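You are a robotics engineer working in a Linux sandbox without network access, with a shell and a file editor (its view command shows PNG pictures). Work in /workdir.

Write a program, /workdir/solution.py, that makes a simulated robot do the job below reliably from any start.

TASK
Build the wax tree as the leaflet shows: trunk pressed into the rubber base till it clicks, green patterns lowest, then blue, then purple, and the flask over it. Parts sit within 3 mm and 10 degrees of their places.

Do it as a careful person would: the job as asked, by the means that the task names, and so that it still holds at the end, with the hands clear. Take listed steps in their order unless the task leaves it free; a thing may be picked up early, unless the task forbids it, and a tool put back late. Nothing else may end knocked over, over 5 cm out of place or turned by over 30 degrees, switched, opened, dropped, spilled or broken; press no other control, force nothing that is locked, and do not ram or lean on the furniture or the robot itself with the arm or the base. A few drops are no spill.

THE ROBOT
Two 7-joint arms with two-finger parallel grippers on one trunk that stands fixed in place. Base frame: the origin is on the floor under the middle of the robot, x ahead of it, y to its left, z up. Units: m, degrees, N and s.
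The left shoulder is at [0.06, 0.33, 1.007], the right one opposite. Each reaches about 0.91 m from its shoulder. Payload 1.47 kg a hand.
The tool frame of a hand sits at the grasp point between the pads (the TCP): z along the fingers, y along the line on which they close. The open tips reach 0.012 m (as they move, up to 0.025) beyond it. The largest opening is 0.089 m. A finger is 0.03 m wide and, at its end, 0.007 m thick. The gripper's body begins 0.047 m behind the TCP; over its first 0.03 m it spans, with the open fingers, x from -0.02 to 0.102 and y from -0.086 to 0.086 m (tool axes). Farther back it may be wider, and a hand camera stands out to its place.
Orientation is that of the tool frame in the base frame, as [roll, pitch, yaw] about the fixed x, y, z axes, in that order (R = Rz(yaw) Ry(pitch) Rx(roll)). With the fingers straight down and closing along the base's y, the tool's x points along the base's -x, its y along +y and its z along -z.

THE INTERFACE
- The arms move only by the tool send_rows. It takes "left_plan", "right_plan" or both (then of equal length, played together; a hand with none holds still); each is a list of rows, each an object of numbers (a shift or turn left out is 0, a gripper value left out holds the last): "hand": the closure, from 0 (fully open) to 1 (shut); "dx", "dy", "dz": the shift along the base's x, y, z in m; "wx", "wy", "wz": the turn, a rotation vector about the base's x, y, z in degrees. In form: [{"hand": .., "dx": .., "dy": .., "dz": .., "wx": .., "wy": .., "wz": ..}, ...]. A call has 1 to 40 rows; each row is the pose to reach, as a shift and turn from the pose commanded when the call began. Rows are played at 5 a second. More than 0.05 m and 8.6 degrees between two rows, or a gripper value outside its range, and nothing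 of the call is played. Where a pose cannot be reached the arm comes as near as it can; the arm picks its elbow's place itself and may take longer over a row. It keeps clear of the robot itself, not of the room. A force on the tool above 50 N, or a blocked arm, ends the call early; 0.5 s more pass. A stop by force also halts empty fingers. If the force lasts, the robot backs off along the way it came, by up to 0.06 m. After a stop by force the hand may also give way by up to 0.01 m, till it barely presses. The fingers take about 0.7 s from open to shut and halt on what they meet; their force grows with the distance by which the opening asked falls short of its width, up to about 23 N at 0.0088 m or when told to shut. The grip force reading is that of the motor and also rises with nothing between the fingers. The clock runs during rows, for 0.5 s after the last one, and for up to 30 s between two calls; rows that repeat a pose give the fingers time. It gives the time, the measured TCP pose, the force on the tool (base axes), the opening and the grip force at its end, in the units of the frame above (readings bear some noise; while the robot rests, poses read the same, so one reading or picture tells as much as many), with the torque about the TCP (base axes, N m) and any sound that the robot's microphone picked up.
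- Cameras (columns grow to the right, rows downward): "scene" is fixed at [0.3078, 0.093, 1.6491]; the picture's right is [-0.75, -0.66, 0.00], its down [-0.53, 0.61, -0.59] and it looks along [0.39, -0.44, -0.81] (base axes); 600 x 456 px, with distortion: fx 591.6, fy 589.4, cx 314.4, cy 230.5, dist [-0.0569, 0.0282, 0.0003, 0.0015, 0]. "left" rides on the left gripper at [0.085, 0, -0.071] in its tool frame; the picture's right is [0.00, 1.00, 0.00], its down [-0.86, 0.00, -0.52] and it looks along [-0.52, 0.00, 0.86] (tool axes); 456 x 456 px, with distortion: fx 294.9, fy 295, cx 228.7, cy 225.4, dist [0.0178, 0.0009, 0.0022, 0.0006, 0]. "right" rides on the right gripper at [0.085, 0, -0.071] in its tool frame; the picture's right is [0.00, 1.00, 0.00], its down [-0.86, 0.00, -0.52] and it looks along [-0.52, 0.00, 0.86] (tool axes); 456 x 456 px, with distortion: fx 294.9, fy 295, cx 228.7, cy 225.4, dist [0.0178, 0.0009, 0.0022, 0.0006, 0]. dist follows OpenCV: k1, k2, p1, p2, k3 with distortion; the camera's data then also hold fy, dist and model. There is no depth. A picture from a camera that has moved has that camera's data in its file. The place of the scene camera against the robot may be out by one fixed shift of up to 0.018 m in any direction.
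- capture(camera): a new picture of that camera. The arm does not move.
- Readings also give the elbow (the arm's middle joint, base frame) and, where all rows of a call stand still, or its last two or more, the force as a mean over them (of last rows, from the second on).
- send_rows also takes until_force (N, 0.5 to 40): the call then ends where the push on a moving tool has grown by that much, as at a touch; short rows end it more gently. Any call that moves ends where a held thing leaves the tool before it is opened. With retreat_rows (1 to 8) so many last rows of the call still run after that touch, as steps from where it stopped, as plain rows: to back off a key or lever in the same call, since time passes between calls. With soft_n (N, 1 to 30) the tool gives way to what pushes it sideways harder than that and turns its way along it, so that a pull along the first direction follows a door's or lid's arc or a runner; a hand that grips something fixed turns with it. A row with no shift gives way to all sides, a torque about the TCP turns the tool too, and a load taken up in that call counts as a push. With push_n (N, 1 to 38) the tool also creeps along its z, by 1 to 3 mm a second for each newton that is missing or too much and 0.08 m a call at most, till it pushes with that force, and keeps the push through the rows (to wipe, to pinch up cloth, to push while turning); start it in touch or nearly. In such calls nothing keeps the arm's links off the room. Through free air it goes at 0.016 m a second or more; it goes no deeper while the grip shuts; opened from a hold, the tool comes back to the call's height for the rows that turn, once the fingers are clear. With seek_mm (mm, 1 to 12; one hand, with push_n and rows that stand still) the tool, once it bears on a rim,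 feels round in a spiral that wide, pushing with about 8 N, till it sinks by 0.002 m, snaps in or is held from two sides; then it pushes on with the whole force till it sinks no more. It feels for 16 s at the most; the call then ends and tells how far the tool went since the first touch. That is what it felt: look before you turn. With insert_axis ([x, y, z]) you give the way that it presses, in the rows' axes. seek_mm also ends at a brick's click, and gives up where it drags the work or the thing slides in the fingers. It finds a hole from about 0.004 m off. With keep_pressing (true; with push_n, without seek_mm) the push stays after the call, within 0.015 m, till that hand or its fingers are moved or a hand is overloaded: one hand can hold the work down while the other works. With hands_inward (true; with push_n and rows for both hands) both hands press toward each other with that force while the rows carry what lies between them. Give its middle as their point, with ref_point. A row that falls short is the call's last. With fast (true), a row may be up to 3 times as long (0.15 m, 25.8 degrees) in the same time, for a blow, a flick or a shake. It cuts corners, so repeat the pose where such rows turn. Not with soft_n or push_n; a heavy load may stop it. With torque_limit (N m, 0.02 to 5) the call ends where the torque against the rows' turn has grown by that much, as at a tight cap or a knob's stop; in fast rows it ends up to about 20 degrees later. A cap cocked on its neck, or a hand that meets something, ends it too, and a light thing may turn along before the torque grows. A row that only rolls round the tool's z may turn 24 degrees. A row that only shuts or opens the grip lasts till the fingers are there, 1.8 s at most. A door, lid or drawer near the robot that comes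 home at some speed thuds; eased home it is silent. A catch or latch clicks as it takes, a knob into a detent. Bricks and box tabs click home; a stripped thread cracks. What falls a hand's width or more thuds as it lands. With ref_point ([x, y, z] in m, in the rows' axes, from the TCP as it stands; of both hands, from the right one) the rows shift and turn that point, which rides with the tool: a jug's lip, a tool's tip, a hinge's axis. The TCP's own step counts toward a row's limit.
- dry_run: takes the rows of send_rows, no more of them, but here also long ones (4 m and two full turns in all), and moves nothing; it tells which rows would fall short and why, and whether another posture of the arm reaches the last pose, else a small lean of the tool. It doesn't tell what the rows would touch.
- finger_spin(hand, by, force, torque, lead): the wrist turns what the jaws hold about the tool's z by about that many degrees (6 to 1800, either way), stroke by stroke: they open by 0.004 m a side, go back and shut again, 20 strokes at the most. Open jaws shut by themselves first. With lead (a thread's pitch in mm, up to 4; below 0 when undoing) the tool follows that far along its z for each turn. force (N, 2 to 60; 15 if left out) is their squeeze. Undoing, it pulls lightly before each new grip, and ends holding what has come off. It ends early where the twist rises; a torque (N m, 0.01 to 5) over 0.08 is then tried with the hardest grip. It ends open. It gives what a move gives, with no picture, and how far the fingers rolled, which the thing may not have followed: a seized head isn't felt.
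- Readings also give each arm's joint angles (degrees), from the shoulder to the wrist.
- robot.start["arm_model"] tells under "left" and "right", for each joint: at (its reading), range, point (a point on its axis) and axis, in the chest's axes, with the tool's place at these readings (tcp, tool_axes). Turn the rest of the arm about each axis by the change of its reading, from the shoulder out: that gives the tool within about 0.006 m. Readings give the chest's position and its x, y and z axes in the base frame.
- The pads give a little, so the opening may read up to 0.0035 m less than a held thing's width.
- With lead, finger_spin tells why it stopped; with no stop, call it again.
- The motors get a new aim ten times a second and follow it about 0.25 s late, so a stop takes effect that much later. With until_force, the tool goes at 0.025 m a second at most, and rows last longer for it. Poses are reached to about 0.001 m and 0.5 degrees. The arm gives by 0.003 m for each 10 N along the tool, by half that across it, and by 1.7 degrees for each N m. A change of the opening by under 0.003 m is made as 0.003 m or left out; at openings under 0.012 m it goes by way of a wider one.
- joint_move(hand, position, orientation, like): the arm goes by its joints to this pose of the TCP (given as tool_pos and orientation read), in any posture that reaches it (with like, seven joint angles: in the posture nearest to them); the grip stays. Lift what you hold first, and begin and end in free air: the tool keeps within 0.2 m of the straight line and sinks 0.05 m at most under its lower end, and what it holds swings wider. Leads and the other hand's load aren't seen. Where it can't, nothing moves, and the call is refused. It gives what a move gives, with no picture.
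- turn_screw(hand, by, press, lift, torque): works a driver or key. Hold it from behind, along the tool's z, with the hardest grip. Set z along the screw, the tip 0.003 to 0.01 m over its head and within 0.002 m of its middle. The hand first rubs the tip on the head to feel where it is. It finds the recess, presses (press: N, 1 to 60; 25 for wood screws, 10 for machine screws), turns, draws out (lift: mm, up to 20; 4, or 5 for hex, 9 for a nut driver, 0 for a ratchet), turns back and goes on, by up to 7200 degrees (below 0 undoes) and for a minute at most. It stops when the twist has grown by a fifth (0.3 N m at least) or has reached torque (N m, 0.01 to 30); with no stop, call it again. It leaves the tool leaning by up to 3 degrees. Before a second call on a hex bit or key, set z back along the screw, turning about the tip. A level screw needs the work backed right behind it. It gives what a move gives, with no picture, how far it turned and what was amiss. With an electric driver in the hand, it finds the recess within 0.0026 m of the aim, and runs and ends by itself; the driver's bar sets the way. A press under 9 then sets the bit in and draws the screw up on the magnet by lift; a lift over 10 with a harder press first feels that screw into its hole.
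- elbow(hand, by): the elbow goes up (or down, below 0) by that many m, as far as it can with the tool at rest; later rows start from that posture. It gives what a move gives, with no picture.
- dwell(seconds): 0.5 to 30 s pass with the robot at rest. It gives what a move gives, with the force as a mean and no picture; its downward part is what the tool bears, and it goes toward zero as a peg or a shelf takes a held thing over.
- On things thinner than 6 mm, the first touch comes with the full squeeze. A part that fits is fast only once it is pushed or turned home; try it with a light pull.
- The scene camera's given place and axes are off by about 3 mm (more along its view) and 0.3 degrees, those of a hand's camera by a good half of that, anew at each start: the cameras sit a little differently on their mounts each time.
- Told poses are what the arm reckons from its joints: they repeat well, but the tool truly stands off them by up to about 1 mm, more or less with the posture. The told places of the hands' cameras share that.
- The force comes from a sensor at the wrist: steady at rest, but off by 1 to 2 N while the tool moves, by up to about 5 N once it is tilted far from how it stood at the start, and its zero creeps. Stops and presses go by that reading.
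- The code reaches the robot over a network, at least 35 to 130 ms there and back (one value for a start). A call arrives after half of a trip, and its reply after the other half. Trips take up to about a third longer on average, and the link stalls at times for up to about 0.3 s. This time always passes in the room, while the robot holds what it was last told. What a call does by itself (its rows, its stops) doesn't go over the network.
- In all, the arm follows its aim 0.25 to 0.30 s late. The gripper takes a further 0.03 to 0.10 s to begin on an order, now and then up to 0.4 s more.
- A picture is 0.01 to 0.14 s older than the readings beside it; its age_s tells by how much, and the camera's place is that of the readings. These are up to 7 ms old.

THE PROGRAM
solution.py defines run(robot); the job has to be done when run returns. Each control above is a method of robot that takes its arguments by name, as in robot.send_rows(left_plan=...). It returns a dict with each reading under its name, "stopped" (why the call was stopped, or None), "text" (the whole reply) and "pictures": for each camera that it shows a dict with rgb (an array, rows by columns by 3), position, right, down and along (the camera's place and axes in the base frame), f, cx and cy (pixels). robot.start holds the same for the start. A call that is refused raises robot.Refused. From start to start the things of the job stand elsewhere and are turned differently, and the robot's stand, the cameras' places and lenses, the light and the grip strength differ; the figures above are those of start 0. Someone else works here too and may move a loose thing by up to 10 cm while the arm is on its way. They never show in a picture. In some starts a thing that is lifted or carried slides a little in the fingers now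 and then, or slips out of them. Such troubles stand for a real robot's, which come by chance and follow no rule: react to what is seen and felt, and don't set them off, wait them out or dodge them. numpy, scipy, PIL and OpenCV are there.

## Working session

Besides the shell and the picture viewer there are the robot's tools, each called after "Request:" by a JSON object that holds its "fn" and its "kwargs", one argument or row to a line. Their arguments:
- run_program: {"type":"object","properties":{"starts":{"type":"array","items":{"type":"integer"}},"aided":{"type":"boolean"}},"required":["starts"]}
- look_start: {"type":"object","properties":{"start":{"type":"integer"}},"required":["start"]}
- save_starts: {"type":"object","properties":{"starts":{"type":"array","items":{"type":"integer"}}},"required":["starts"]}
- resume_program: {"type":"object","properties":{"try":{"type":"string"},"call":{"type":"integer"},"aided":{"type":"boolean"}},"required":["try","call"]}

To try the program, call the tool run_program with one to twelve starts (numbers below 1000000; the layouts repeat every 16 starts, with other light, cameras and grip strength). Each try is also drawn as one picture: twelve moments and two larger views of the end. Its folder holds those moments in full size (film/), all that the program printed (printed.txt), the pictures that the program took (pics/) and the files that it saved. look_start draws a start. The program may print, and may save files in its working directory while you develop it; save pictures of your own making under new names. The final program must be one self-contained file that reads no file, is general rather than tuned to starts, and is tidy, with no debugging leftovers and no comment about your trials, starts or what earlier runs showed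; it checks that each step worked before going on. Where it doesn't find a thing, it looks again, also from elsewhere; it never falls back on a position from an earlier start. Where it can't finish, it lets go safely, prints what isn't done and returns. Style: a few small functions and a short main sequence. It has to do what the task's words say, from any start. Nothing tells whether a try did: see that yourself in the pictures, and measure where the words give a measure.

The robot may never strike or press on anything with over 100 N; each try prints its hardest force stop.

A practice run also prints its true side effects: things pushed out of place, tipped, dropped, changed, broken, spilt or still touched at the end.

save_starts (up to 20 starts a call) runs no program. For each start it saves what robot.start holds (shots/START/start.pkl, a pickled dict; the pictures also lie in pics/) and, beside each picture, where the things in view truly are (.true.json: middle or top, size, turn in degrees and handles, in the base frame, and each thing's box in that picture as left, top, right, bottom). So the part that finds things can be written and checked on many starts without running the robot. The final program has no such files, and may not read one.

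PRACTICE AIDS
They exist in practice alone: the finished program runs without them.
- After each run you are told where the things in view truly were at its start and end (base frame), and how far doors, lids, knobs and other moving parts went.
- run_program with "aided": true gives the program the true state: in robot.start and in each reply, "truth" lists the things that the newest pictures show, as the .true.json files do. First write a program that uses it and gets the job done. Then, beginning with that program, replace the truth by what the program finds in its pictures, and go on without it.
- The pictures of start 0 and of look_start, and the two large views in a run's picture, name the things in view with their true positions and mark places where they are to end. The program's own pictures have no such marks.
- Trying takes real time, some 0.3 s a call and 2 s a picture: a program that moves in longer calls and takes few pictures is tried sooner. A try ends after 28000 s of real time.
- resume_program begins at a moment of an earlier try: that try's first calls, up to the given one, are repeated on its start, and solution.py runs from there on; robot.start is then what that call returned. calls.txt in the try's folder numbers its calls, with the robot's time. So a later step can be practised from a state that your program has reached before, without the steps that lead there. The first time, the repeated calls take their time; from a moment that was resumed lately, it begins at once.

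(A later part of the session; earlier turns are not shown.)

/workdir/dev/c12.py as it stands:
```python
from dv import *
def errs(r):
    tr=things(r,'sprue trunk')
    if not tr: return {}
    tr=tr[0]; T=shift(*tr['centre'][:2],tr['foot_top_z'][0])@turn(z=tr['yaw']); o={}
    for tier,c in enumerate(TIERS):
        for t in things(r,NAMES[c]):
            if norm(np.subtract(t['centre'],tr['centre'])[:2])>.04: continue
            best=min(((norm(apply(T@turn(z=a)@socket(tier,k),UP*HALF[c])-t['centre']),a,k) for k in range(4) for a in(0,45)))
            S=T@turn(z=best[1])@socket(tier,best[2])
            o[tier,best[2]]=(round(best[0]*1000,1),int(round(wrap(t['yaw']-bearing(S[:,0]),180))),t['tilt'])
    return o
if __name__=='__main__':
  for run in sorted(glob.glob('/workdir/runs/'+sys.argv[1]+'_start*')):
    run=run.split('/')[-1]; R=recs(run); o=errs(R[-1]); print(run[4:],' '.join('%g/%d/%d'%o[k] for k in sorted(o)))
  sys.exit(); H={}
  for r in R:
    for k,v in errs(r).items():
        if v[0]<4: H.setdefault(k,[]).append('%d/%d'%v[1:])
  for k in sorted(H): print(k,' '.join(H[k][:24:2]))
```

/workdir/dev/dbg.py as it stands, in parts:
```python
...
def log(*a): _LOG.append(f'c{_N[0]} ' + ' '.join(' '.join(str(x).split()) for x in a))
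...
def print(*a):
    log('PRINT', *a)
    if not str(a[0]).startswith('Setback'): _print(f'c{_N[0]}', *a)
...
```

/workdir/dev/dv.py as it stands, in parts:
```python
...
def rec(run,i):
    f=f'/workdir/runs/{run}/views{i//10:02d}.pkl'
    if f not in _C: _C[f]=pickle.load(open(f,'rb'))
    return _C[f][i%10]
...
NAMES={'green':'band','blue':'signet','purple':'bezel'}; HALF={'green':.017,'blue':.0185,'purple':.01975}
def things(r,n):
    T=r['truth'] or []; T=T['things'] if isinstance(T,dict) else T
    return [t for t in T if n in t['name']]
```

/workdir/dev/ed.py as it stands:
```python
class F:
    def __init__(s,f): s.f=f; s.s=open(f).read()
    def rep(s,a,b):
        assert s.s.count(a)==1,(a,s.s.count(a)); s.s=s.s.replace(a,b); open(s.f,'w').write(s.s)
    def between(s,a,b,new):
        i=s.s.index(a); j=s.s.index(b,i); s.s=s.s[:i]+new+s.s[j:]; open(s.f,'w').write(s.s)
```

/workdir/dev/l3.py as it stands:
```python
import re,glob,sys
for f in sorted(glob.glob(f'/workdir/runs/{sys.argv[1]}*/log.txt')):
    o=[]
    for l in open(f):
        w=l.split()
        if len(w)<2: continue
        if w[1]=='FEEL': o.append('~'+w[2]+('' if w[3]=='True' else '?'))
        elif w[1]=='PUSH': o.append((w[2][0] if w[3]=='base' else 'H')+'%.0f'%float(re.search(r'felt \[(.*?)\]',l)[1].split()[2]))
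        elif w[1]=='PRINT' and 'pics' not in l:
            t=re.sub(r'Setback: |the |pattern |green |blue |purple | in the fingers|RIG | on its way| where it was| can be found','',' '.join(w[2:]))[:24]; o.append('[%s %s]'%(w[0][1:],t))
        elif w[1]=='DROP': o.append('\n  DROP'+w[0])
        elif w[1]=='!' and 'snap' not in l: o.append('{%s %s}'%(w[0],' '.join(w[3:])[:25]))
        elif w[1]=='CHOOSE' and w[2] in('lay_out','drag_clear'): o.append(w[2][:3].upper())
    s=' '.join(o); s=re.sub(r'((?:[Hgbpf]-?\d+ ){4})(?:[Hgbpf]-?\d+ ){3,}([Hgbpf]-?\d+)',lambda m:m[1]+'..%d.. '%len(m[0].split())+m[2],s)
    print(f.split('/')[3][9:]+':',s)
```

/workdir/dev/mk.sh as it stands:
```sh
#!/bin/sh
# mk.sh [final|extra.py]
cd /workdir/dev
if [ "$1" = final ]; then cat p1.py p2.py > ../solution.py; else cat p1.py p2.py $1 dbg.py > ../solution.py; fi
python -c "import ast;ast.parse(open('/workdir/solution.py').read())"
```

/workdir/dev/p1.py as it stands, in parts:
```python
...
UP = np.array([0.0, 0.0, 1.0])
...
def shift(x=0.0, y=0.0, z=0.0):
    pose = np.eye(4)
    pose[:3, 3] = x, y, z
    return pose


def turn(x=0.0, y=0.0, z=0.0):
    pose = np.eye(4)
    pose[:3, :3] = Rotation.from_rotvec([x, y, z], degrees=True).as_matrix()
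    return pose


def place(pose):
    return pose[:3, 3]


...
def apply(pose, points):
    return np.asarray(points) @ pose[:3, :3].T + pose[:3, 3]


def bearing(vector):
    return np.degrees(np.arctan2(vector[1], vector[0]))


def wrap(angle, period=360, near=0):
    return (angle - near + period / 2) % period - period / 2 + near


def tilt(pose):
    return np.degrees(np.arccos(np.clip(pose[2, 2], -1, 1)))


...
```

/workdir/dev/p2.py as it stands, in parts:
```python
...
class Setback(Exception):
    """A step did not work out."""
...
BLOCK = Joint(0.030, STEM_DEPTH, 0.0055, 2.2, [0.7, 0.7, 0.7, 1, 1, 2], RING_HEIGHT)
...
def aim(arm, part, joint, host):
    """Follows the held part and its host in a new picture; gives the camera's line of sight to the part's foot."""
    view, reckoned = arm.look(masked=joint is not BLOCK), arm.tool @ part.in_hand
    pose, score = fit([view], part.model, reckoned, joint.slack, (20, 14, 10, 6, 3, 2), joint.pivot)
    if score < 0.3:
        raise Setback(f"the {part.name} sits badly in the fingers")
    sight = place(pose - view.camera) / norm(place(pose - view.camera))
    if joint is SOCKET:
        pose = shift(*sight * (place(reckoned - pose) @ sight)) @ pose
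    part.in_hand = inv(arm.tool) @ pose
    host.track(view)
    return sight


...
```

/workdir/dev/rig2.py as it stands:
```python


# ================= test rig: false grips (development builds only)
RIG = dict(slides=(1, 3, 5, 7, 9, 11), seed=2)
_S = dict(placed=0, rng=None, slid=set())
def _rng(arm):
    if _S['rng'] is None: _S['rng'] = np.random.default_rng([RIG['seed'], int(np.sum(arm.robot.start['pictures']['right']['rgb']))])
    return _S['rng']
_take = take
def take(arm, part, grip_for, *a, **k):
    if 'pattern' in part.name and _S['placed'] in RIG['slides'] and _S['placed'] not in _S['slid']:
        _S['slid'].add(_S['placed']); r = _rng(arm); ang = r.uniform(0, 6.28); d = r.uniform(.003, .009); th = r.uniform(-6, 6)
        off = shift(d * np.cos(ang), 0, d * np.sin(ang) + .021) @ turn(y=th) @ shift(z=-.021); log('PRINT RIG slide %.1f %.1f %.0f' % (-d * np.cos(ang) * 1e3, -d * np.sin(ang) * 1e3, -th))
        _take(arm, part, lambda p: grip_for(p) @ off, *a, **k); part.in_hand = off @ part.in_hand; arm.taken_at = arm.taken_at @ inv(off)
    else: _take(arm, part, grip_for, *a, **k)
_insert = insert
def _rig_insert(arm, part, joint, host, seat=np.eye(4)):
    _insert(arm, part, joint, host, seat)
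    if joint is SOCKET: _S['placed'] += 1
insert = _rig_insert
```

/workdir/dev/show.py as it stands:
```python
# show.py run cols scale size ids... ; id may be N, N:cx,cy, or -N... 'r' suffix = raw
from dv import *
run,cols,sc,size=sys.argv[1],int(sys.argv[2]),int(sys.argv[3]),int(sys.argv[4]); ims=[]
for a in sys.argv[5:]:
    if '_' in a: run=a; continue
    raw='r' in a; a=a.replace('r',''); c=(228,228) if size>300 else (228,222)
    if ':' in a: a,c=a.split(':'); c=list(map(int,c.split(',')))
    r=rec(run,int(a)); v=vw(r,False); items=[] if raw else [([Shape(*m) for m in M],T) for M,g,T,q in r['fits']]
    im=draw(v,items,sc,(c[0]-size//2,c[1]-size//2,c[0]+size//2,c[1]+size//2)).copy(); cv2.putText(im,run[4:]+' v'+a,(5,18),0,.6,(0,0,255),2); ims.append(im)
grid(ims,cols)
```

Request:
{"fn": "run_program", "kwargs": {
  "starts": [36],
  "aided": true
}}

```text
start 36: the program ran to its end; ended at 1056 s after 551 calls; force stops 0; side effects: none; picture: runs/022_start36/film.png
truly, at the start (base frame, m): rubber sprue base middle [0.688, -0.374, 0.752], turned -56.0 degrees; wax band pattern middle [0.6, -0.072, 0.763], turned -102.0 degrees; wax band pattern middle [0.592, -0.114, 0.763], turned -102.0 degrees; wax band pattern middle [0.583, -0.155, 0.763], turned -102.0 degrees; wax band pattern middle [0.575, -0.196, 0.763], turned -102.0 degrees; wax signet pattern middle [0.645, -0.082, 0.764], turned -102.0 degrees; wax signet pattern middle [0.637, -0.123, 0.764], turned -102.0 degrees; wax signet pattern middle [0.628, -0.164, 0.764], turned -102.0 degrees; wax signet pattern middle [0.62, -0.205, 0.764], turned -102.0 degrees; wax bezel pattern middle [0.69, -0.091, 0.766], turned -102.0 degrees; wax bezel pattern middle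 [0.682, -0.132, 0.766], turned -102.0 degrees; wax bezel pattern middle [0.673, -0.173, 0.766], turned -102.0 degrees; wax bezel pattern middle [0.665, -0.214, 0.766], turned -102.0 degrees; casting flask middle [0.68, -0.67, 0.805], turned -67.0 degrees; wax sprue trunk middle [0.599, -0.549, 0.801], turned -93.0 degrees; trunk holder middle [0.599, -0.549, 0.75], turned -93.0 degrees
truly, at the end (base frame, m): rubber sprue base middle [0.691, -0.376, 0.752], turned 131.0 degrees; wax band pattern middle [0.691, -0.397, 0.791], turned -83.0 degrees; wax band pattern middle [0.67, -0.374, 0.791], turned -176.0 degrees; wax band pattern middle [0.713, -0.376, 0.791], turned 6.0 degrees; wax band pattern middle [0.692, -0.354, 0.791], turned 98.0 degrees; wax signet pattern middle [0.675, -0.391, 0.819], turned -128.0 degrees; wax signet pattern middle [0.677, -0.359, 0.819], turned 142.0 degrees; wax signet pattern middle [0.708, -0.361, 0.819], turned 52.0 degrees; wax signet pattern middle [0.706, -0.392, 0.819], turned -38.0 degrees; wax bezel pattern middle [0.69, -0.399, 0.847], turned -74.0 degrees; wax bezel pattern middle [0.668, -0.374, 0.847], turned 171.0 degrees; wax bezel pattern middle [0.715, -0.377, 0.846], turned 7.0 degrees; wax bezel pattern middle [0.693, -0.352, 0.846], turned 97.0 degrees; casting flask middle [0.692, -0.375, 0.813], turned -72.0 degrees; wax sprue trunk middle [0.691, -0.376, 0.806], turned 131.0 degrees; trunk holder middle [0.599, -0.549, 0.75], turned -93.0 degrees
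c551 The wax tree is built.
c551 pics 89 setbacks 1 real s 1127
```

```bash
cd /workdir/dev; python l3.py 022; python c12.py 022; python c26.py 022 | grep -v "^  "; grep "feel_tip\|fit aim.*green" ../runs/022_start36/log.txt | cut -c1-150 | head -8
```

```text
36: t2 ~0.8 g1 [92 slide 4.7 6.9 -6] ~-4.6 g9 g2 ~0.9 g0 [168 slide -6.6 -0.9 0] ~-4.6 [187 sits badly] ~-1.3 g1 ~1.3 b1 [285 slide 3.3 -3.2 5] ~7.0 b1 ~1.3 b1 [360 slide 3.8 -0.0 -4] ~1.8 b8 b1 ~1.5 p1 [437 slide -0.5 7.5 4] ~-3.2 p1 ~1.6 p1 [498 slide -4.6 -0.5 -3] ~-1.4 p9 p2 f13 f3 [551 The wax tree is built.]
start36 1.4/8/50 1.9/11/51 2.6/10/51 2.3/12/51 1.3/11/50 1.3/11/50 1.3/11/50 1.8/11/50 1.4/-5/49 1.4/20/50 2.5/11/50 2.5/11/50
green 3 mean [ 0.35 -0.11  0.4 ] sd [0.34 0.16 0.24] flips 2.0 / 6.0 spins [] h 0.9 0.6
blue 4 mean [0.11 0.12 0.12] sd [0.24 0.16 0.08] flips 5.0 / 22.0 spins [] h 1.1 0.3
purple 4 mean [ 0.67 -0.03 -0.05] sd [0.24 0.22 0.3 ] flips 5.0 / 38.0 spins [] h 1.4 0.2
c59 fit aim v10 green q 0.88 at [ 659.9 -367.5 896.6] yaw 169.0 head 169 tilt 43.0 ax 0.00 d [-2.9 -0.2 3. -0.2 -1.9 -0. ]
c60 mv feel_tip [ 656.8 -367.8 903.4] yaw -11 lean 37 2.5  off [ 0.6 0.3 -0.3] f [-0.7 -0.6 0.1] w 0.008 27.8 [ 4 14 -10 127 -27 4 33]
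c61 mv feel_tip [ 657.2 -368.1 876.4] yaw -11 lean 37 1.5 HALT off [-0.1 0.5 15.2] f [-0.5 0. 0.8] w 0.008 27.6 [ 5 15 -12 127 -29 2 35]
c65 fit aim v11 green q 0.79 at [ 659.8 -368.2 800. ] yaw 168.6 head 168 tilt 46.2 ax 0.01 d [ 0.5 0.1 -0.2 0.7 1.6 0.1]
c104 fit aim v16 green q 0.97 at [ 683.8 -351.3 890.9] yaw 107.1 head 108 tilt 37.0 ax 0.01 d [-2.4 -0.3 -5.5 -0.3 -8.1 -0.2]
c105 mv feel_tip [ 677.2 -335. 898.9] yaw -72 lean 43 2.5  off [-0.1 0. -0.3] f [0.8 0.8 0.5] w 0.008 27.8 [ 27 32 -18 95 -41 58 108]
c106 mv feel_tip [ 677.6 -336.5 872. ] yaw -72 lean 43 1.5 HALT off [-0.3 1.3 20.5] f [0.9 0.5 1. ] w 0.008 27.7 [ 27 32 -18 95 -41 57 108]
c110 fit aim v17 green q 0.98 at [ 681.3 -347.7 798.8] yaw 107.2 head 108 tilt 46.7 ax 0.01 d [ 0.5 -0. -2.4 -0.1 1.7 -0.2]
```

```bash
cd /workdir/dev; ./lg 022_start36 178 194 135; grep "^c1[78][0-9] fit aim" ../runs/022_start36/log.txt | awk '{print $4}' | tr -d v | xargs sh -c 'python show.py 022_start36 3 2 200 $0 $1 020_start40 46'
```

```text
c178 mv move [ 636.5 -191.7 925. ] yaw 3 lean -10   off [ 0.7 0.1 -0.1] f [0.5 0.4 0.1] w 0.008 27.7
c179 mv move [ 671.4 -316.3 925. ] yaw -72 lean 35   off [-0.1 -0.4 -0.6] f [0.8 0.5 0.6] w 0.008 27.8
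c179 mv fly [ 671.4 -316.3 925. ] yaw -72 lean 35   off [-0.1 -0.4 -0.6] f [0.8 0.5 0.6] w 0.008 27.8
c180 fit aim v27 green q 0.77 at [ 679.7 -341.4 891.4] yaw 108.1 head 109 tilt 44.7 ax 0.01 d [ 4.4 -0.2 3. -0.7 -0.5 0.1]
c180 fit track v27 red+black q 0.89 at [ 690.4 -373.8 752.5] yaw 153.1 head -93 tilt 0.2 ax 0.00 d [-0.4 -0. 0.1 -0.2 -0.1 0. ]
c181 mv feel_tip [ 682.7 -349.3 904.1] yaw -72 lean 35 2.5  off [ 0.1 0.2 -0.3] f [0.8 0.7 0.6] w 0.008 27.8
c182 mv feel_tip [ 682.4 -348.9 877.1] yaw -72 lean 35 1.5 HALT off [ 0.6 -0.2 20.6] f [0.8 0.4 1.4] w 0.008 27.8
c182 FEEL -4.6 True
c183 mv rise [ 682.6 -349.2 924.8] yaw -72 lean 35   off [-0. 0.6 -0.7] f [0.6 0.6 0.8] w 0.008 27.2
c184 mv move [ 641.9 -208. 924.8] yaw 3 lean 35   off [ 0.3 0.3 -0.4] f [-1.1 -0.3 0.5] w 0.008 28.0
c185 mv move [601.3 -66.9 924.8] yaw 79 lean -10   off [-0.2 0.1 -1. ] f [0.3 0.3 0.1] w 0.008 27.5
c185 mv fly [601.3 -66.9 924.8] yaw 79 lean -10   off [-0.2 0.1 -1. ] f [0.3 0.3 0.1] w 0.008 27.5
c186 mv lower [601.3 -66.9 820.2] yaw 79 lean -10 6  off [ 0.2 -0.2 -0.6] f [0.9 0.5 0.4] w 0.008 28.6
c187 fit aim v28 green q 0.09 at [600.7 -74.6 775.7] yaw -101.6 head 108 tilt 0.1 ax 0.00 d [ 0.3 0.5 0.4 0.1 -0.1 -0.2]
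c187 PRINT Setback: the green pattern sits badly in the fingers
c188 mv rise [601.3 -66.9 930.7] yaw 79 lean -10   off [0.1 0.6 0.1] f [0.3 0.5 0. ] w 0.008 27.7
c189 mv fly [601.3 -66.9 930.7] yaw 79 lean -10   off [ 0. 0.2 -0.5] f [ 0.3 0.5 -0.1] w 0.008 28.2
c190 mv set_down [601.3 -66.9 806.7] yaw 79 lean -10 6  off [0. 0.5 0. ] f [0.5 0.1 0.2] w 0.008 28.0
c191 mv push [601.3 -66.9 787.7] yaw 79 lean -10 3 HALT off [-0.2 -0.4 2.8] f [0.3 0.3 0.9] w 0.008 28.7
c193 mv let_go [601.3 -66.9 825.5] yaw 79 lean -10   off [-0.1 -0. 0.2] f [0.7 0.2 0.4] w 0.0156 0.0
c194 mv rise [601.3 -66.9 925. ] yaw 79 lean -10   off [-0.4 0.4 0.4] f [0.2 0.2 0.4] w 0.0156 0.0
```

View /workdir/v/m.png

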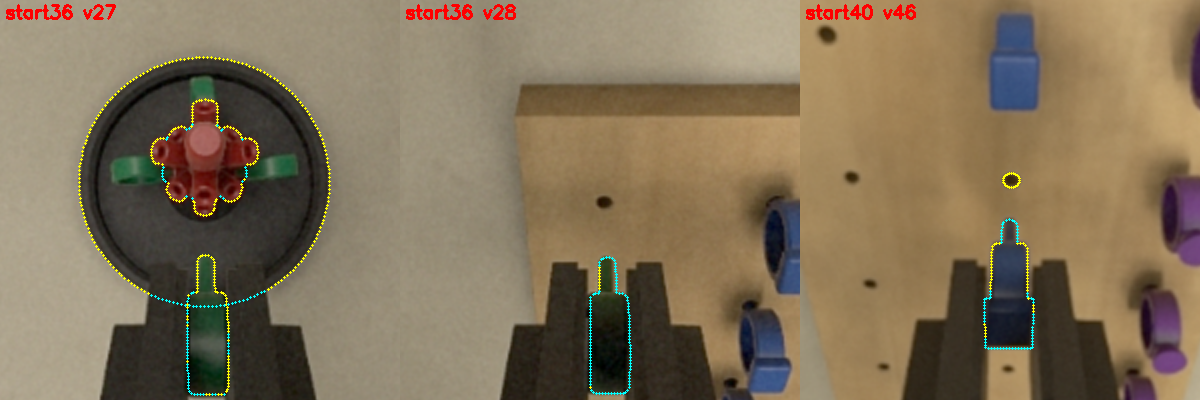

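```bash
cd /workdir/dev; cat > e35.py <<'E'
from ed import F
f=F('p2.py')
f.rep('''    if score < 0.3:
        raise Setback(f"the {part.name} sits badly in the fingers")
    sight''','''    if joint is BLOCK and score < 0.5:
        pose = reckoned
    elif score < 0.3:
        raise Setback(f"the {part.name} sits badly in the fingers")
    sight''')
E
python e35.py; ./mk.sh rig2.py
```

```text
(no output)
```

Request:
{"fn": "run_program", "kwargs": {
  "starts": [37,38,39,40,41,43],
  "aided": true
}}

```text
start 37: the program ran to its end; ended at 1131 s after 580 calls; force stops 0; side effects: none; picture: runs/023_start37/film.png
truly, at the start (base frame, m): rubber sprue base middle [0.687, -0.418, 0.752], turned -83.0 degrees; wax band pattern middle [0.607, -0.126, 0.763], turned -56.0 degrees; wax band pattern middle [0.63, -0.161, 0.763], turned -56.0 degrees; wax band pattern middle [0.654, -0.196, 0.763], turned -56.0 degrees; wax band pattern middle [0.677, -0.231, 0.763], turned -56.0 degrees; wax signet pattern middle [0.645, -0.101, 0.764], turned -56.0 degrees; wax signet pattern middle [0.669, -0.136, 0.764], turned -56.0 degrees; wax signet pattern middle [0.692, -0.171, 0.764], turned -56.0 degrees; wax signet pattern middle [0.715, -0.206, 0.764], turned -56.0 degrees; wax bezel pattern middle [0.684, -0.075, 0.766], turned -56.0 degrees; wax bezel pattern middle [0.707, -0.11, 0.766], turned -56.0 degrees; wax bezel pattern middle [0.73, -0.145, 0.766], turned -56.0 degrees; wax bezel pattern middle [0.753, -0.18, 0.766], turned -56.0 degrees; casting flask middle [0.731, -0.643, 0.805], turned -93.0 degrees; wax sprue trunk middle [0.556, -0.479, 0.801], turned -96.0 degrees; trunk holder middle [0.556, -0.479, 0.75], turned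 -96.0 degrees
truly, at the end (base frame, m): rubber sprue base middle [0.696, -0.423, 0.752], turned 125.0 degrees; wax band pattern middle [0.694, -0.444, 0.791], turned -88.0 degrees; wax band pattern middle [0.675, -0.419, 0.791], turned 159.0 degrees; wax band pattern middle [0.718, -0.426, 0.791], turned 1.0 degrees; wax band pattern middle [0.699, -0.401, 0.791], turned 92.0 degrees; wax signet pattern middle [0.71, -0.441, 0.819], turned -48.0 degrees; wax signet pattern middle [0.714, -0.409, 0.819], turned 47.0 degrees; wax signet pattern middle [0.678, -0.436, 0.819], turned -133.0 degrees; wax signet pattern middle [0.684, -0.405, 0.819], turned 128.0 degrees; wax bezel pattern middle [0.673, -0.419, 0.846], turned -178.0 degrees; wax bezel pattern middle [0.693, -0.446, 0.847], turned -95.0 degrees; wax bezel pattern middle [0.7, -0.4, 0.846], turned 92.0 degrees; wax bezel pattern middle [0.719, -0.426, 0.846], turned 2.0 degrees; casting flask middle [0.697, -0.422, 0.813], turned -120.0 degrees; wax sprue trunk middle [0.696, -0.423, 0.806], turned 125.0 degrees; trunk holder middle [0.556, -0.479, 0.75], turned -96.0 degrees
c580 The wax tree is built.
c580 pics 92 setbacks 1 real s 1277

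start 38: the program ran to its end; ended at 1003 s after 561 calls; force stops 0; side effects: none; picture: runs/023_start38/film.png
truly, at the start (base frame, m): rubber sprue base middle [0.665, -0.365, 0.752], turned -122.0 degrees; wax band pattern middle [0.662, -0.084, 0.763], turned -98.0 degrees; wax band pattern middle [0.656, -0.126, 0.763], turned -98.0 degrees; wax band pattern middle [0.65, -0.167, 0.763], turned -98.0 degrees; wax band pattern middle [0.645, -0.209, 0.763], turned -98.0 degrees; wax signet pattern middle [0.708, -0.09, 0.764], turned -98.0 degrees; wax signet pattern middle [0.702, -0.132, 0.764], turned -98.0 degrees; wax signet pattern middle [0.696, -0.174, 0.764], turned -98.0 degrees; wax signet pattern middle [0.69, -0.215, 0.764], turned -98.0 degrees; wax bezel pattern middle [0.753, -0.097, 0.766], turned -98.0 degrees; wax bezel pattern middle [0.747, -0.138, 0.766], turned -98.0 degrees; wax bezel pattern middle [0.741, -0.18, 0.766], turned -98.0 degrees; wax bezel pattern middle [0.736, -0.222, 0.766], turned -98.0 degrees; casting flask middle [0.768, -0.66, 0.805], turned -127.0 degrees; wax sprue trunk middle [0.72, -0.514, 0.801], turned -59.0 degrees; scrap tray middle [0.695, 0.1, 0.754], turned -90.0 degrees
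truly, at the end (base frame, m): rubber sprue base middle [0.671, -0.368, 0.752], turned -138.0 degrees; wax band pattern middle [0.673, -0.347, 0.791], turned 75.0 degrees; wax band pattern middle [0.65, -0.367, 0.791], turned -175.0 degrees; wax band pattern middle [0.671, -0.39, 0.791], turned -82.0 degrees; wax signet pattern middle [0.646, -0.343, 0.768], turned -48.0 degrees; wax signet pattern middle [0.655, -0.384, 0.819], turned -127.0 degrees; wax signet pattern middle [0.688, -0.354, 0.819], turned 32.0 degrees; wax signet pattern middle [0.687, -0.385, 0.819], turned -37.0 degrees; wax bezel pattern middle [0.67, -0.392, 0.846], turned 84.0 degrees; wax bezel pattern middle [0.648, -0.368, 0.846], turned -172.0 degrees; wax bezel pattern middle [0.695, -0.369, 0.846], turned 8.0 degrees; wax bezel pattern middle [0.672, -0.345, 0.846], turned 98.0 degrees; casting flask middle [0.672, -0.368, 0.813], turned -146.0 degrees; wax sprue trunk middle [0.671, -0.368, 0.806], turned -48.0 degrees; trunk holder middle [0.72, -0.514, 0.75], turned -59.0 degrees; pattern block middle [0.698, -0.153, 0.748], turned -98.0 degrees
c561 The wax tree is built.
c561 pics 87 setbacks 0 real s 1165

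start 39: the program ran to its end; ended at 1043 s after 559 calls; force stops 0; side effects: none; picture: runs/023_start39/film.png
truly, at the start (base frame, m): rubber sprue base middle [0.678, -0.404, 0.752], turned -61.0 degrees; wax band pattern middle [0.626, -0.05, 0.763], turned -111.0 degrees; wax band pattern middle [0.61, -0.089, 0.763], turned -111.0 degrees; wax band pattern middle [0.595, -0.128, 0.763], turned -111.0 degrees; wax band pattern middle [0.579, -0.167, 0.763], turned -111.0 degrees; wax signet pattern middle [0.668, -0.067, 0.764], turned -111.0 degrees; wax signet pattern middle [0.653, -0.106, 0.764], turned -111.0 degrees; wax signet pattern middle [0.638, -0.145, 0.764], turned -111.0 degrees; wax signet pattern middle [0.622, -0.184, 0.764], turned -111.0 degrees; wax bezel pattern middle [0.711, -0.083, 0.766], turned -111.0 degrees; wax bezel pattern middle [0.696, -0.123, 0.766], turned -111.0 degrees; wax bezel pattern middle [0.68, -0.162, 0.766], turned -111.0 degrees; wax bezel pattern middle [0.665, -0.201, 0.766], turned -111.0 degrees; casting flask middle [0.784, -0.6, 0.805], turned -66.0 degrees; wax sprue trunk middle [0.588, -0.575, 0.801], turned -102.0 degrees; trunk holder middle [0.588, -0.575, 0.75], turned -102.0 degrees
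truly, at the end (base frame, m): rubber sprue base middle [0.68, -0.408, 0.752], turned 128.0 degrees; wax band pattern middle [0.678, -0.429, 0.791], turned -85.0 degrees; wax band pattern middle [0.702, -0.41, 0.791], turned 5.0 degrees; wax band pattern middle [0.659, -0.406, 0.791], turned -175.0 degrees; wax band pattern middle [0.682, -0.387, 0.791], turned 95.0 degrees; wax signet pattern middle [0.663, -0.422, 0.819], turned -130.0 degrees; wax signet pattern middle [0.666, -0.391, 0.819], turned 140.0 degrees; wax signet pattern middle [0.697, -0.394, 0.819], turned 50.0 degrees; wax signet pattern middle [0.694, -0.426, 0.819], turned -63.0 degrees; wax bezel pattern middle [0.678, -0.431, 0.847], turned -92.0 degrees; wax bezel pattern middle [0.657, -0.406, 0.846], turned -175.0 degrees; wax bezel pattern middle [0.703, -0.41, 0.846], turned 5.0 degrees; wax bezel pattern middle [0.682, -0.385, 0.846], turned 95.0 degrees; casting flask middle [0.681, -0.408, 0.813], turned -95.0 degrees; wax sprue trunk middle [0.68, -0.408, 0.806], turned 128.0 degrees; trunk holder middle [0.588, -0.575, 0.75], turned -102.0 degrees
c559 The wax tree is built.
c559 pics 91 setbacks 1 real s 1178

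start 40: the program ran to its end; ended at 4027 s after 3337 calls; force stops 0; side effects: none; picture: runs/023_start40/film.png
truly, at the start (base frame, m): rubber sprue base middle [0.727, -0.41, 0.752], turned -94.0 degrees; wax band pattern middle [0.657, -0.122, 0.763], turned -112.0 degrees; wax band pattern middle [0.641, -0.161, 0.763], turned -112.0 degrees; wax band pattern middle [0.625, -0.2, 0.763], turned -112.0 degrees; wax band pattern middle [0.61, -0.239, 0.763], turned -112.0 degrees; wax signet pattern middle [0.699, -0.139, 0.764], turned -112.0 degrees; wax signet pattern middle [0.684, -0.178, 0.764], turned -112.0 degrees; wax signet pattern middle [0.668, -0.217, 0.764], turned -112.0 degrees; wax signet pattern middle [0.653, -0.256, 0.764], turned -112.0 degrees; wax bezel pattern middle [0.742, -0.156, 0.766], turned -112.0 degrees; wax bezel pattern middle [0.726, -0.195, 0.766], turned -112.0 degrees; wax bezel pattern middle [0.711, -0.234, 0.766], turned -112.0 degrees; wax bezel pattern middle [0.695, -0.273, 0.766], turned -112.0 degrees; casting flask middle [0.737, -0.623, 0.805], turned -70.0 degrees; wax sprue trunk middle [0.599, -0.467, 0.801], turned -77.0 degrees; trunk holder middle [0.599, -0.467, 0.75], turned -77.0 degrees
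truly, at the end (base frame, m): rubber sprue base middle [0.711, -0.409, 0.752], turned 129.0 degrees; wax band pattern middle [0.709, -0.431, 0.791], turned -85.0 degrees; wax band pattern middle [0.689, -0.407, 0.791], turned -175.0 degrees; wax band pattern middle [0.713, -0.388, 0.791], turned 88.0 degrees; wax band pattern middle [0.732, -0.411, 0.791], turned 5.0 degrees; wax signet pattern middle [0.693, -0.423, 0.819], turned -151.0 degrees; wax signet pattern middle [0.697, -0.392, 0.819], turned 140.0 degrees; wax signet pattern middle [0.728, -0.396, 0.819], turned 30.0 degrees; wax signet pattern middle [0.725, -0.427, 0.819], turned -50.0 degrees; wax bezel pattern middle [0.734, -0.412, 0.846], turned -17.0 degrees; wax bezel pattern middle [0.688, -0.407, 0.846], turned -175.0 degrees; wax bezel pattern middle [0.708, -0.432, 0.847], turned -92.0 degrees; wax bezel pattern middle [0.714, -0.386, 0.847], turned 95.0 degrees; casting flask middle [0.737, -0.623, 0.805], turned -70.0 degrees; wax sprue trunk middle [0.711, -0.409, 0.806], turned 129.0 degrees; trunk holder middle [0.599, -0.467, 0.75], turned -77.0 degrees
c3337 Not done: setting the purple patterns, putting the flask over the tree
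c3337 pics 1434 setbacks 20 real s 3995

start 41: the program ran to its end; ended at 976 s after 517 calls; force stops 0; side effects: none; picture: runs/023_start41/film.png
truly, at the start (base frame, m): rubber sprue base middle [0.667, -0.411, 0.752], turned -91.0 degrees; wax band pattern middle [0.665, -0.059, 0.763], turned -98.0 degrees; wax band pattern middle [0.659, -0.1, 0.763], turned -98.0 degrees; wax band pattern middle [0.652, -0.142, 0.763], turned -98.0 degrees; wax band pattern middle [0.646, -0.183, 0.763], turned -98.0 degrees; wax signet pattern middle [0.71, -0.066, 0.764], turned -99.0 degrees; wax signet pattern middle [0.704, -0.107, 0.764], turned -99.0 degrees; wax signet pattern middle [0.698, -0.149, 0.764], turned -99.0 degrees; wax signet pattern middle [0.692, -0.19, 0.764], turned -99.0 degrees; wax bezel pattern middle [0.756, -0.072, 0.766], turned -98.0 degrees; wax bezel pattern middle [0.75, -0.114, 0.766], turned -98.0 degrees; wax bezel pattern middle [0.743, -0.155, 0.766], turned -98.0 degrees; wax bezel pattern middle [0.737, -0.197, 0.766], turned -98.0 degrees; casting flask middle [0.733, -0.683, 0.805], turned -92.0 degrees; wax sprue trunk middle [0.653, -0.563, 0.801], turned -82.0 degrees
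truly, at the end (base frame, m): rubber sprue base middle [0.674, -0.412, 0.752], turned 127.0 degrees; wax band pattern middle [0.671, -0.434, 0.791], turned -100.0 degrees; wax band pattern middle [0.653, -0.409, 0.791], turned 163.0 degrees; wax band pattern middle [0.695, -0.415, 0.791], turned -17.0 degrees; wax band pattern middle [0.677, -0.391, 0.791], turned 70.0 degrees; wax signet pattern middle [0.656, -0.426, 0.819], turned -132.0 degrees; wax signet pattern middle [0.66, -0.395, 0.819], turned 138.0 degrees; wax signet pattern middle [0.691, -0.399, 0.819], turned 48.0 degrees; wax signet pattern middle [0.687, -0.43, 0.819], turned -54.0 degrees; wax bezel pattern middle [0.671, -0.436, 0.846], turned 93.0 degrees; wax bezel pattern middle [0.677, -0.389, 0.846], turned -87.0 degrees; wax bezel pattern middle [0.697, -0.415, 0.846], turned 3.0 degrees; wax bezel pattern middle [0.651, -0.409, 0.846], turned 160.0 degrees; casting flask middle [0.675, -0.413, 0.813], turned -114.0 degrees; wax sprue trunk middle [0.674, -0.412, 0.806], turned 127.0 degrees; trunk holder middle [0.653, -0.563, 0.75], turned -82.0 degrees
c517 The wax tree is built.
c517 pics 80 setbacks 0 real s 1092

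start 43: the program ran to its end; ended at 1006 s after 536 calls; force stops 0; side effects: none; picture: runs/023_start43/film.png
truly, at the start (base frame, m): rubber sprue base middle [0.704, -0.399, 0.752], turned -58.0 degrees; wax band pattern middle [0.652, -0.033, 0.763], turned -108.0 degrees; wax band pattern middle [0.639, -0.073, 0.763], turned -108.0 degrees; wax band pattern middle [0.626, -0.113, 0.763], turned -108.0 degrees; wax band pattern middle [0.613, -0.153, 0.763], turned -108.0 degrees; wax signet pattern middle [0.696, -0.047, 0.764], turned -108.0 degrees; wax signet pattern middle [0.683, -0.087, 0.764], turned -108.0 degrees; wax signet pattern middle [0.67, -0.127, 0.764], turned -108.0 degrees; wax signet pattern middle [0.657, -0.167, 0.764], turned -108.0 degrees; wax bezel pattern middle [0.74, -0.061, 0.766], turned -108.0 degrees; wax bezel pattern middle [0.727, -0.101, 0.766], turned -108.0 degrees; wax bezel pattern middle [0.714, -0.141, 0.766], turned -108.0 degrees; wax bezel pattern middle [0.701, -0.181, 0.766], turned -108.0 degrees; casting flask middle [0.8, -0.592, 0.805], turned -73.0 degrees; wax sprue trunk middle [0.601, -0.573, 0.801], turned -112.0 degrees; trunk holder middle [0.601, -0.573, 0.75], turned -112.0 degrees
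truly, at the end (base frame, m): rubber sprue base middle [0.709, -0.401, 0.752], turned 129.0 degrees; wax band pattern middle [0.688, -0.399, 0.791], turned 170.0 degrees; wax band pattern middle [0.707, -0.423, 0.791], turned -107.0 degrees; wax band pattern middle [0.73, -0.403, 0.791], turned -17.0 degrees; wax band pattern middle [0.71, -0.38, 0.791], turned 96.0 degrees; wax signet pattern middle [0.692, -0.415, 0.819], turned -137.0 degrees; wax signet pattern middle [0.726, -0.387, 0.819], turned 38.0 degrees; wax signet pattern middle [0.724, -0.418, 0.819], turned -100.0 degrees; wax signet pattern middle [0.695, -0.384, 0.819], turned 141.0 degrees; wax bezel pattern middle [0.686, -0.399, 0.846], turned 6.0 degrees; wax bezel pattern middle [0.732, -0.403, 0.846], turned 6.0 degrees; wax bezel pattern middle [0.712, -0.378, 0.846], turned 73.0 degrees; wax bezel pattern middle [0.707, -0.424, 0.847], turned -97.0 degrees; casting flask middle [0.71, -0.401, 0.813], turned -101.0 degrees; wax sprue trunk middle [0.709, -0.401, 0.806], turned 39.0 degrees; trunk holder middle [0.601, -0.573, 0.75], turned -112.0 degrees
c536 The wax tree is built.
c536 pics 84 setbacks 0 real s 1175
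```

```bash
cd /workdir/dev; python l3.py 023 | cut -c1-620; python c25.py 023 | head -3; grep -n "Setback" ../runs/023_start40/log.txt | head -2
```

```text
37: t14 t14 t14 t2 ~-0.2 g0 [99 slide -2.3 -5.6 1] ~2.9 g-0 ~-0.5 g-0 [174 slide 2.6 4.8 -0] ~-3.5 g0 ~0.2 b0 [251 slide 1.6 -2.6 1] ~1.9 b-1 ~-0.4 b1 [326 slide -7.9 -3.8 -5] ~-3.9 H9 H9 H9 H9 H9 H9 H-1 [365 slid so far that fingers] ~-0.5 b0 ~-0.2 p2 [457 slide 4.6 7.3 5] ~-1.0 p8 p2 ~-0.3 p2 [528 slide 5.6 2.3 -4] ~-1.5 p1 f2 [580 The wax tree is built.]
38: t2 ~-0.3 g1 [78 slide -0.6 -3.8 -0] ~2.6 g9 g1 ~0.3 g1 [155 slide -3.3 0.9 0] ~-2.6 g1 ~-0.4 b0 [230 slide -4.4 -1.7 5] ~0.7 b1 ~-0.3 b13 b12 b11 b12 ..16.. b2 [352 slide -4.0 -2.8 2] ~0.4 b8 b1 ~-0.5 p1 [429 slide 2.2 -6.6 2] ~7.4 p2 ~0.4 p2 [492 slide -3.4 1.0 5] ~-2.1 p2 f14 f2 [561 The wax tree is built.]
39: t12 t11 t2 ~0.5 g1 [94 slide 3.1 -4.5 -5] ~3.7 g0 ~-0.0 g8 g1 [169 slide -6.1 5.4 -0] ~-8.3 H10 H10 H10 H10 H10 H9 H-0 [206 slid so far that fingers] ~-1.0 g0 ~0.6 b0 [297 slide -0.6 5.6 -5] ~-7.5 b0 ~-0.5 b1 [371 slide 7.3 -2.9 -4] ~4.1 b1 ~0.4 p1 [446 slide -0.4 7.5 -5] ~-8.6 p2 ~0.3 p2 [507 slide -5.5 5.2 1] ~-7.1 p1 f2 [559 The wax tree is built.]
40: t2 ~0.5 g0 [92 slide -5.8 -0.7 3] ~-1.0 g1 ~0.6 g1 [166 slide 8.9 0.9 -5] ~1.7 g1 ~0.7 b1 [241 slide -1.5 -4.6 -1] ~2.8 b1 ~0.5 b1 [315 slide 2.1 4.5 5] ~-0.3 b1 ~0.4 p9 p1 [391 slide -0.3 3.0 3] ~-0.4 p2 ~1.3 p8 p2 [453 slide -1.5 -5.8 -5] ~2.7 p1 [488 hand can't get down] [638 no can be found] [795 no can be found] [944 no can be found] [1093 no can be found] [1242 no can be found] [1399 no can be found] [1540 no can be found] [1681 no can be found] [1830 no can be found] [1979 no can be found] [2128 no can be found] [2277 no can be found] [2434 no can be found] [2591 no can be found] [2740 no can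 be found]
41: t2 ~-0.1 g0 [91 slide -2.4 -5.5 -5] ~1.7 g1 ~0.1 g1 [166 slide -5.5 2.2 -1] ~-5.4 g0 ~-0.1 b1 [242 slide 3.6 0.2 1] ~2.0 b1 ~0.1 b0 [317 slide -3.4 1.3 -5] ~-4.7 b1 ~0.1 p2 [393 slide 1.9 -3.4 5] ~5.4 p1 ~-0.2 p1 [453 slide 4.7 5.8 2] ~-0.9 p1 f11 f11 f1 [517 The wax tree is built.]
43: t2 ~-0.5 g2 [93 slide 6.2 0.6 -6] ~0.6 g10 g10 g10 g11 ..11.. g3 ~2.1 g1 [189 slide -0.2 -7.0 1] ~7.6 g8 g1 ~2.1 b1 [265 slide -0.8 8.6 -5] ~-7.9 b1 ~2.0 b1 [339 slide 2.3 2.5 -3] ~-2.9 b1 ~1.7 p2 [414 slide 0.2 5.3 1] ~-1.7 p1 ~3.2 p1 [477 slide -1.8 5.4 -3] ~-4.6 p1 f13 f13 f12 f2 [536 The wax tree is built.]
023_start43 purple_in [((1, 3), 11, -39)] 444
idle [1567, 17051, 2, 0]
turn [29, 146, 10, 0]
473:c488 PRINT Setback: the hand can't get down
563:c638 PRINT Setback: no purple pattern can be found
```

```bash
cd /workdir/dev; ./lg 023_start38 270 330 125 | grep "fit\|PUSH\|FEEL" | cut -d' ' -f1-22 | awk 'NR<16 || /nudge/' | cut -c1-125; ./lg 023_start43 100 118 125 | grep "fit\|PUSH\|FEEL"; ./lg 023_start40 470 488 125 | grep "fit\|PUSH\|lower"
```

```text
c272 fit aim v43 blue q 0.94 at [ 639.7 -376. 896.3] yaw -161.1 head -162 tilt 44.5 ax 0.01 d [-0.8
c272 fit track v43 red+black q 0.81 at [ 666.6 -367. 751.6] yaw -161.0 head -6 tilt 0.1 ax 0.00 d [
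c274 FEEL -0.3 True
c278 fit aim v44 blue q 0.93 at [ 638.3 -376.1 824.4] yaw -161.0 head -160 tilt 42.4 ax 0.00 d [
c278 fit track v44 red+black q 0.83 at [ 666.3 -366.6 751.1] yaw -161.3 head -1 tilt 0.1 ax 0.00 d [
c281 PUSH blue base nudge [0. 0.] felt [-0.3 -0.3 13. ] farther 0
c282 PUSH blue base nudge [0. 0.] felt [-0.7 -0.1 12.1] farther 0
c283 PUSH blue base nudge [0. 0.] felt [-0.8 0.3 11.3] farther 0
c285 fit aim v45 blue q 0.94 at [ 639.2 -375.5 825. ] yaw -161.1 head -161 tilt 44.7 ax 0.00 d
c285 fit track v45 red+black q 0.87 at [ 666.3 -366.7 751.1] yaw -161.1 head -14 tilt 0.1 ax 0.00 d [-0.
c288 PUSH blue base nudge [0. 0.] felt [-0.3 -0.1 11.9] farther 0
c289 PUSH blue base nudge [0. 0.] felt [-0.4 0.1 11.6] farther 0
c290 PUSH blue base nudge [0. 0.] felt [-0.5 0.1 11.5] farther 0
c292 fit aim v46 blue q 0.93 at [ 639. -376.4 824.4] yaw -160.9 head -161 tilt 45.0 ax 0.00 d [
c292 fit track v46 red+black q 0.85 at [ 666.4 -366.9 751.3] yaw -161.5 head 5 tilt 0.1 ax 0.00 d [-0.
c295 PUSH blue base nudge [1.3 0. ] felt [ 1.5 0.2 13.1] farther 0
c296 PUSH blue base nudge [1.3 0. ] felt [ 1.3 0.3 13. ] farther 0
c297 PUSH blue base nudge [1.3 0. ] felt [ 1.2 0.4 13. ] farther 0
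c302 PUSH blue base nudge [0.7 1.1] felt [ 1. 1.5 13.5] farther 0
c303 PUSH blue base nudge [0.7 1.1] felt [ 1. 1.6 13.4] farther 0
c304 PUSH blue base nudge [0.7 1.1] felt [ 0.9 1.6 13.3] farther 0
c317 PUSH blue base nudge [-0.7 -1.1] felt [-2.4 0.1 14.6] farther 0
c318 PUSH blue base nudge [-0.7 -1.1] felt [-2.3 0.1 14.7] farther 0
c319 PUSH blue base nudge [-0.7 -1.1] felt [-2.2 0.2 14.8] farther 0
c328 PUSH blue base nudge [2.6 0. ] felt [2.1 2.1 1.5] farther 0
c104 fit aim v16 green q 0.99 at [ 698.7 -373.8 897.2] yaw 105.6 head 105 tilt 34.5 ax 0.00 d [ -5.4 -0.2 1. 0.1 -10.6 -0.2]
c104 fit track v16 red+black q 0.89 at [ 704.9 -399. 752.5] yaw -29.1 head -57 tilt 0.4 ax 0.00 d [-0.1 -0.4 -0.5 0.2 0.4 -0.
c106 FEEL 0.6 True
c110 fit aim v17 green q 0.82 at [ 696.6 -368.9 801.2] yaw 105.6 head 106 tilt 41.3 ax 0.00 d [ 1.3 0.1 2.2 0.2 -3.4 -0.3]
c110 fit track v17 red+black q 0.92 at [ 705.2 -399.3 752.6] yaw -29.3 head -46 tilt 0.2 ax 0.00 d [ 0.4 -0.1 0.1 0.1 0.2 -0.
c113 PUSH green base nudge [0. 0.] felt [-0.1 0.1 10.3] farther 0
c114 PUSH green base nudge [0. 0.] felt [-0.2 -0.1 10.4] farther 0
c115 PUSH green base nudge [0. 0.] felt [-0.1 -0. 10.3] farther 0
c117 fit aim v18 green q 0.87 at [ 697.6 -371.6 798.6] yaw 105.4 head 105 tilt 44.2 ax 0.00 d [ 1. 0.1 -1.7 0.2 -0.7 -0.1]
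c117 fit track v18 red+black q 0.91 at [ 704.9 -399.5 752.5] yaw -29.4 head -33 tilt 0.2 ax 0.00 d [-0.1 -0.3 -0.1 0. 0.2 -0.
c470 fit aim v73 purple q 0.97 at [ 708.2 -437.6 855. ] yaw -96.9 head -97 tilt 45.0 ax 0.00 d [-1.4 0. 1.9 0.1 0.4 0. ]
c470 fit track v73 red+black q 0.55 at [ 711.1 -409.5 751. ] yaw -141.8 head 86 tilt 0.4 ax 0.00 d [-0.1 -0.4 0.2 0.3 -0.3 0.
c473 PUSH purple base nudge [0. 0.] felt [ 0.1 -0.3 1.2] farther 0
c480 fit track v74 red+black q 0.69 at [ 711.6 -410.2 751.4] yaw -151.0 head -30 tilt 0.9 ax 0.01 d [ 0. 0.9 0.4 -0.8 -0.4 -9
c485 fit find v76 purple q 1.00 at [ 729.7 -368.5 746. ] yaw 60.9 head 0 tilt 0.0 ax 0.00 d [-2.3 -4.5 0. 0. 0. 60.9]
c488 mv lower [ 730. -367.9 821.2] yaw 61 lean -10 6 HALT off [-0. -0. 62.8] f [-0.2 0.4 1. ] w 0.0248 0.4
```

```bash
cd /workdir/dev; cat > c28.py <<'E'
# aiming errors at the last picture before each push: true tip against estimate, less the same for the socket (socket frame)
from dv import *
import re
def aims(run):
    L=open(f'/workdir/runs/{run}/log.txt').read().split('\n'); vid=None; feel=None
    for l in L:
        m=re.search(r'fit aim v(\d+) (green|blue|purple)',l)
        if m: vid=int(m[1]); c=m[2]
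        if 'FEEL' in l: feel=float(l.split()[2]); n=0
        m=re.search(r'PUSH (green|blue|purple) base nudge \[(.*?)\] felt \[(.*?)\]',l)
        if m and vid is not None:
            r=rec(run,vid); (_,G,P,q),(_,_,H,qh)=r['fits'][:2]; cam=place(r['tool']@r['mount']); s=place(P)-cam; s/=norm(s); P=shift(*s*(place(G-P)@s))@P
            mid=apply(P,UP*HALF[c]); t=min(things(r,NAMES[c]),key=lambda t:norm(t['centre']-mid)); tr=things(r,'sprue trunk')[0]
            az=bearing(P[:,2]); tip=t['centre']-(turn(z=az)@turn(y=t['tilt']))[:3,2]*HALF[c]; R=(turn(z=az)@turn(y=45))[:3,:3]
            eh=np.r_[tr['centre'][:2],.752]-np.r_[apply(H,UP*.054)[:2],H[2,3]]
            yield vid,c,n,feel,(tip-place(P))@R*1000,eh@R*1000,t['tilt']-tilt(P),wrap(tr['yaw']-bearing(H[:,0]),90),float(m[3].split()[2]); vid=None; n+=1
if __name__=='__main__':
    A=[]
    for run in sorted(sum((glob.glob('/workdir/runs/'+a+'_start*') for a in sys.argv[1:]),[])):
        run=run.split('/')[-1]; B=[]
        for vid,c,n,feel,e,eh,dt,dy,h in aims(run):
            if n==0: B.append([*(e-eh),dt,dy,h])
            if h>9.5 and n<4: print(run[4:],vid,c,n,feel,e.round(1),eh.round(1),'dtilt %.0f dyaw %.1f h %.1f'%(dt,dy,h))
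        B=np.array(B); A+=list(B); print(run[4:],'median',np.median(B,0).round(1),'sd',B.std(0).round(1))
    A=np.array(A)
    for a,b in((-9,-1.2),(-1.2,-.6),(-.6,0),(0,.6),(.6,1.2),(1.2,9)): s=(A[:,0]>=a)&(A[:,0]<b); print(a,b,s.sum(),(A[s,5]>5).sum())
E
python c28.py 022 023; python show.py 023_start38 3 2 220 44 45r 023_start40 74:228,222 023_start43 16 17 18
```

```text
start36 median [-0.4 -0.1 -0.4  0.8 -0.2  1.2] sd [0.4 0.4 0.3 0.8 0.4 3.3]
start37 median [-0.7  0.3 -0.1  0.3 -0.1  0.3] sd [0.6 0.3 0.4 1.  0.4 2.3]
start38 44 blue 0 -0.3 [ 0.6  0.2 -3.3] [-1.2 -0.3  0. ] dtilt 1 dyaw 0.3 h 13.0
start38 45 blue 1 -0.3 [-0.1 -0.3 -2.5] [-1.2 -0.5  0. ] dtilt 1 dyaw 0.1 h 11.9
start38 46 blue 2 -0.3 [ 0.4 -0.1 -3.2] [-1.1 -0.7 -0. ] dtilt 1 dyaw 0.5 h 13.1
start38 47 blue 3 -0.3 [-0.2 -0.5 -2.6] [-1.7 -0.2 -0.3] dtilt 1 dyaw 0.1 h 13.5
start38 median [-0.7  0.1 -0.2  0.7  0.   1.4] sd [0.8 0.6 1.  2.1 0.3 3.9]
start39 median [-0.7  0.1 -0.1  0.1 -0.3  0.9] sd [0.4 0.5 0.5 0.9 0.3 2.1]
start40 median [-0.3  0.2  0.1  0.1 -0.4  1. ] sd [0.4 0.5 0.2 0.8 0.4 2.8]
start41 median [-0.7 -0.   0.2  0.6 -0.2  0.8] sd [0.4 0.4 0.3 0.9 0.5 0.4]
start43 17 green 0 0.6 [ 1.3 -0.2 -2.5] [-0.1 -0.5 -0.9] dtilt 1 dyaw 0.3 h 10.3
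start43 18 green 1 0.6 [ 1.  -0.6 -2.2] [-0.1 -0.8 -0.8] dtilt 2 dyaw 0.4 h 10.7
start43 19 green 2 0.6 [ 0.5 -0.9 -2.8] [-0.1 -0.7 -0.8] dtilt 2 dyaw 0.1 h 11.7
start43 20 green 3 0.6 [ 0.5 -0.7 -2.6] [ 0.1 -0.6 -0.9] dtilt 2 dyaw 0.1 h 9.9
start43 median [-0.5  0.3 -0.3  0.9  0.2  1.3] sd [0.6 0.3 0.5 0.6 0.3 3. ]
-9 -1.2 5 0
-1.2 -0.6 34 3
-0.6 0 33 4
0 0.6 10 3
0.6 1.2 0 0
1.2 9 2 2
```

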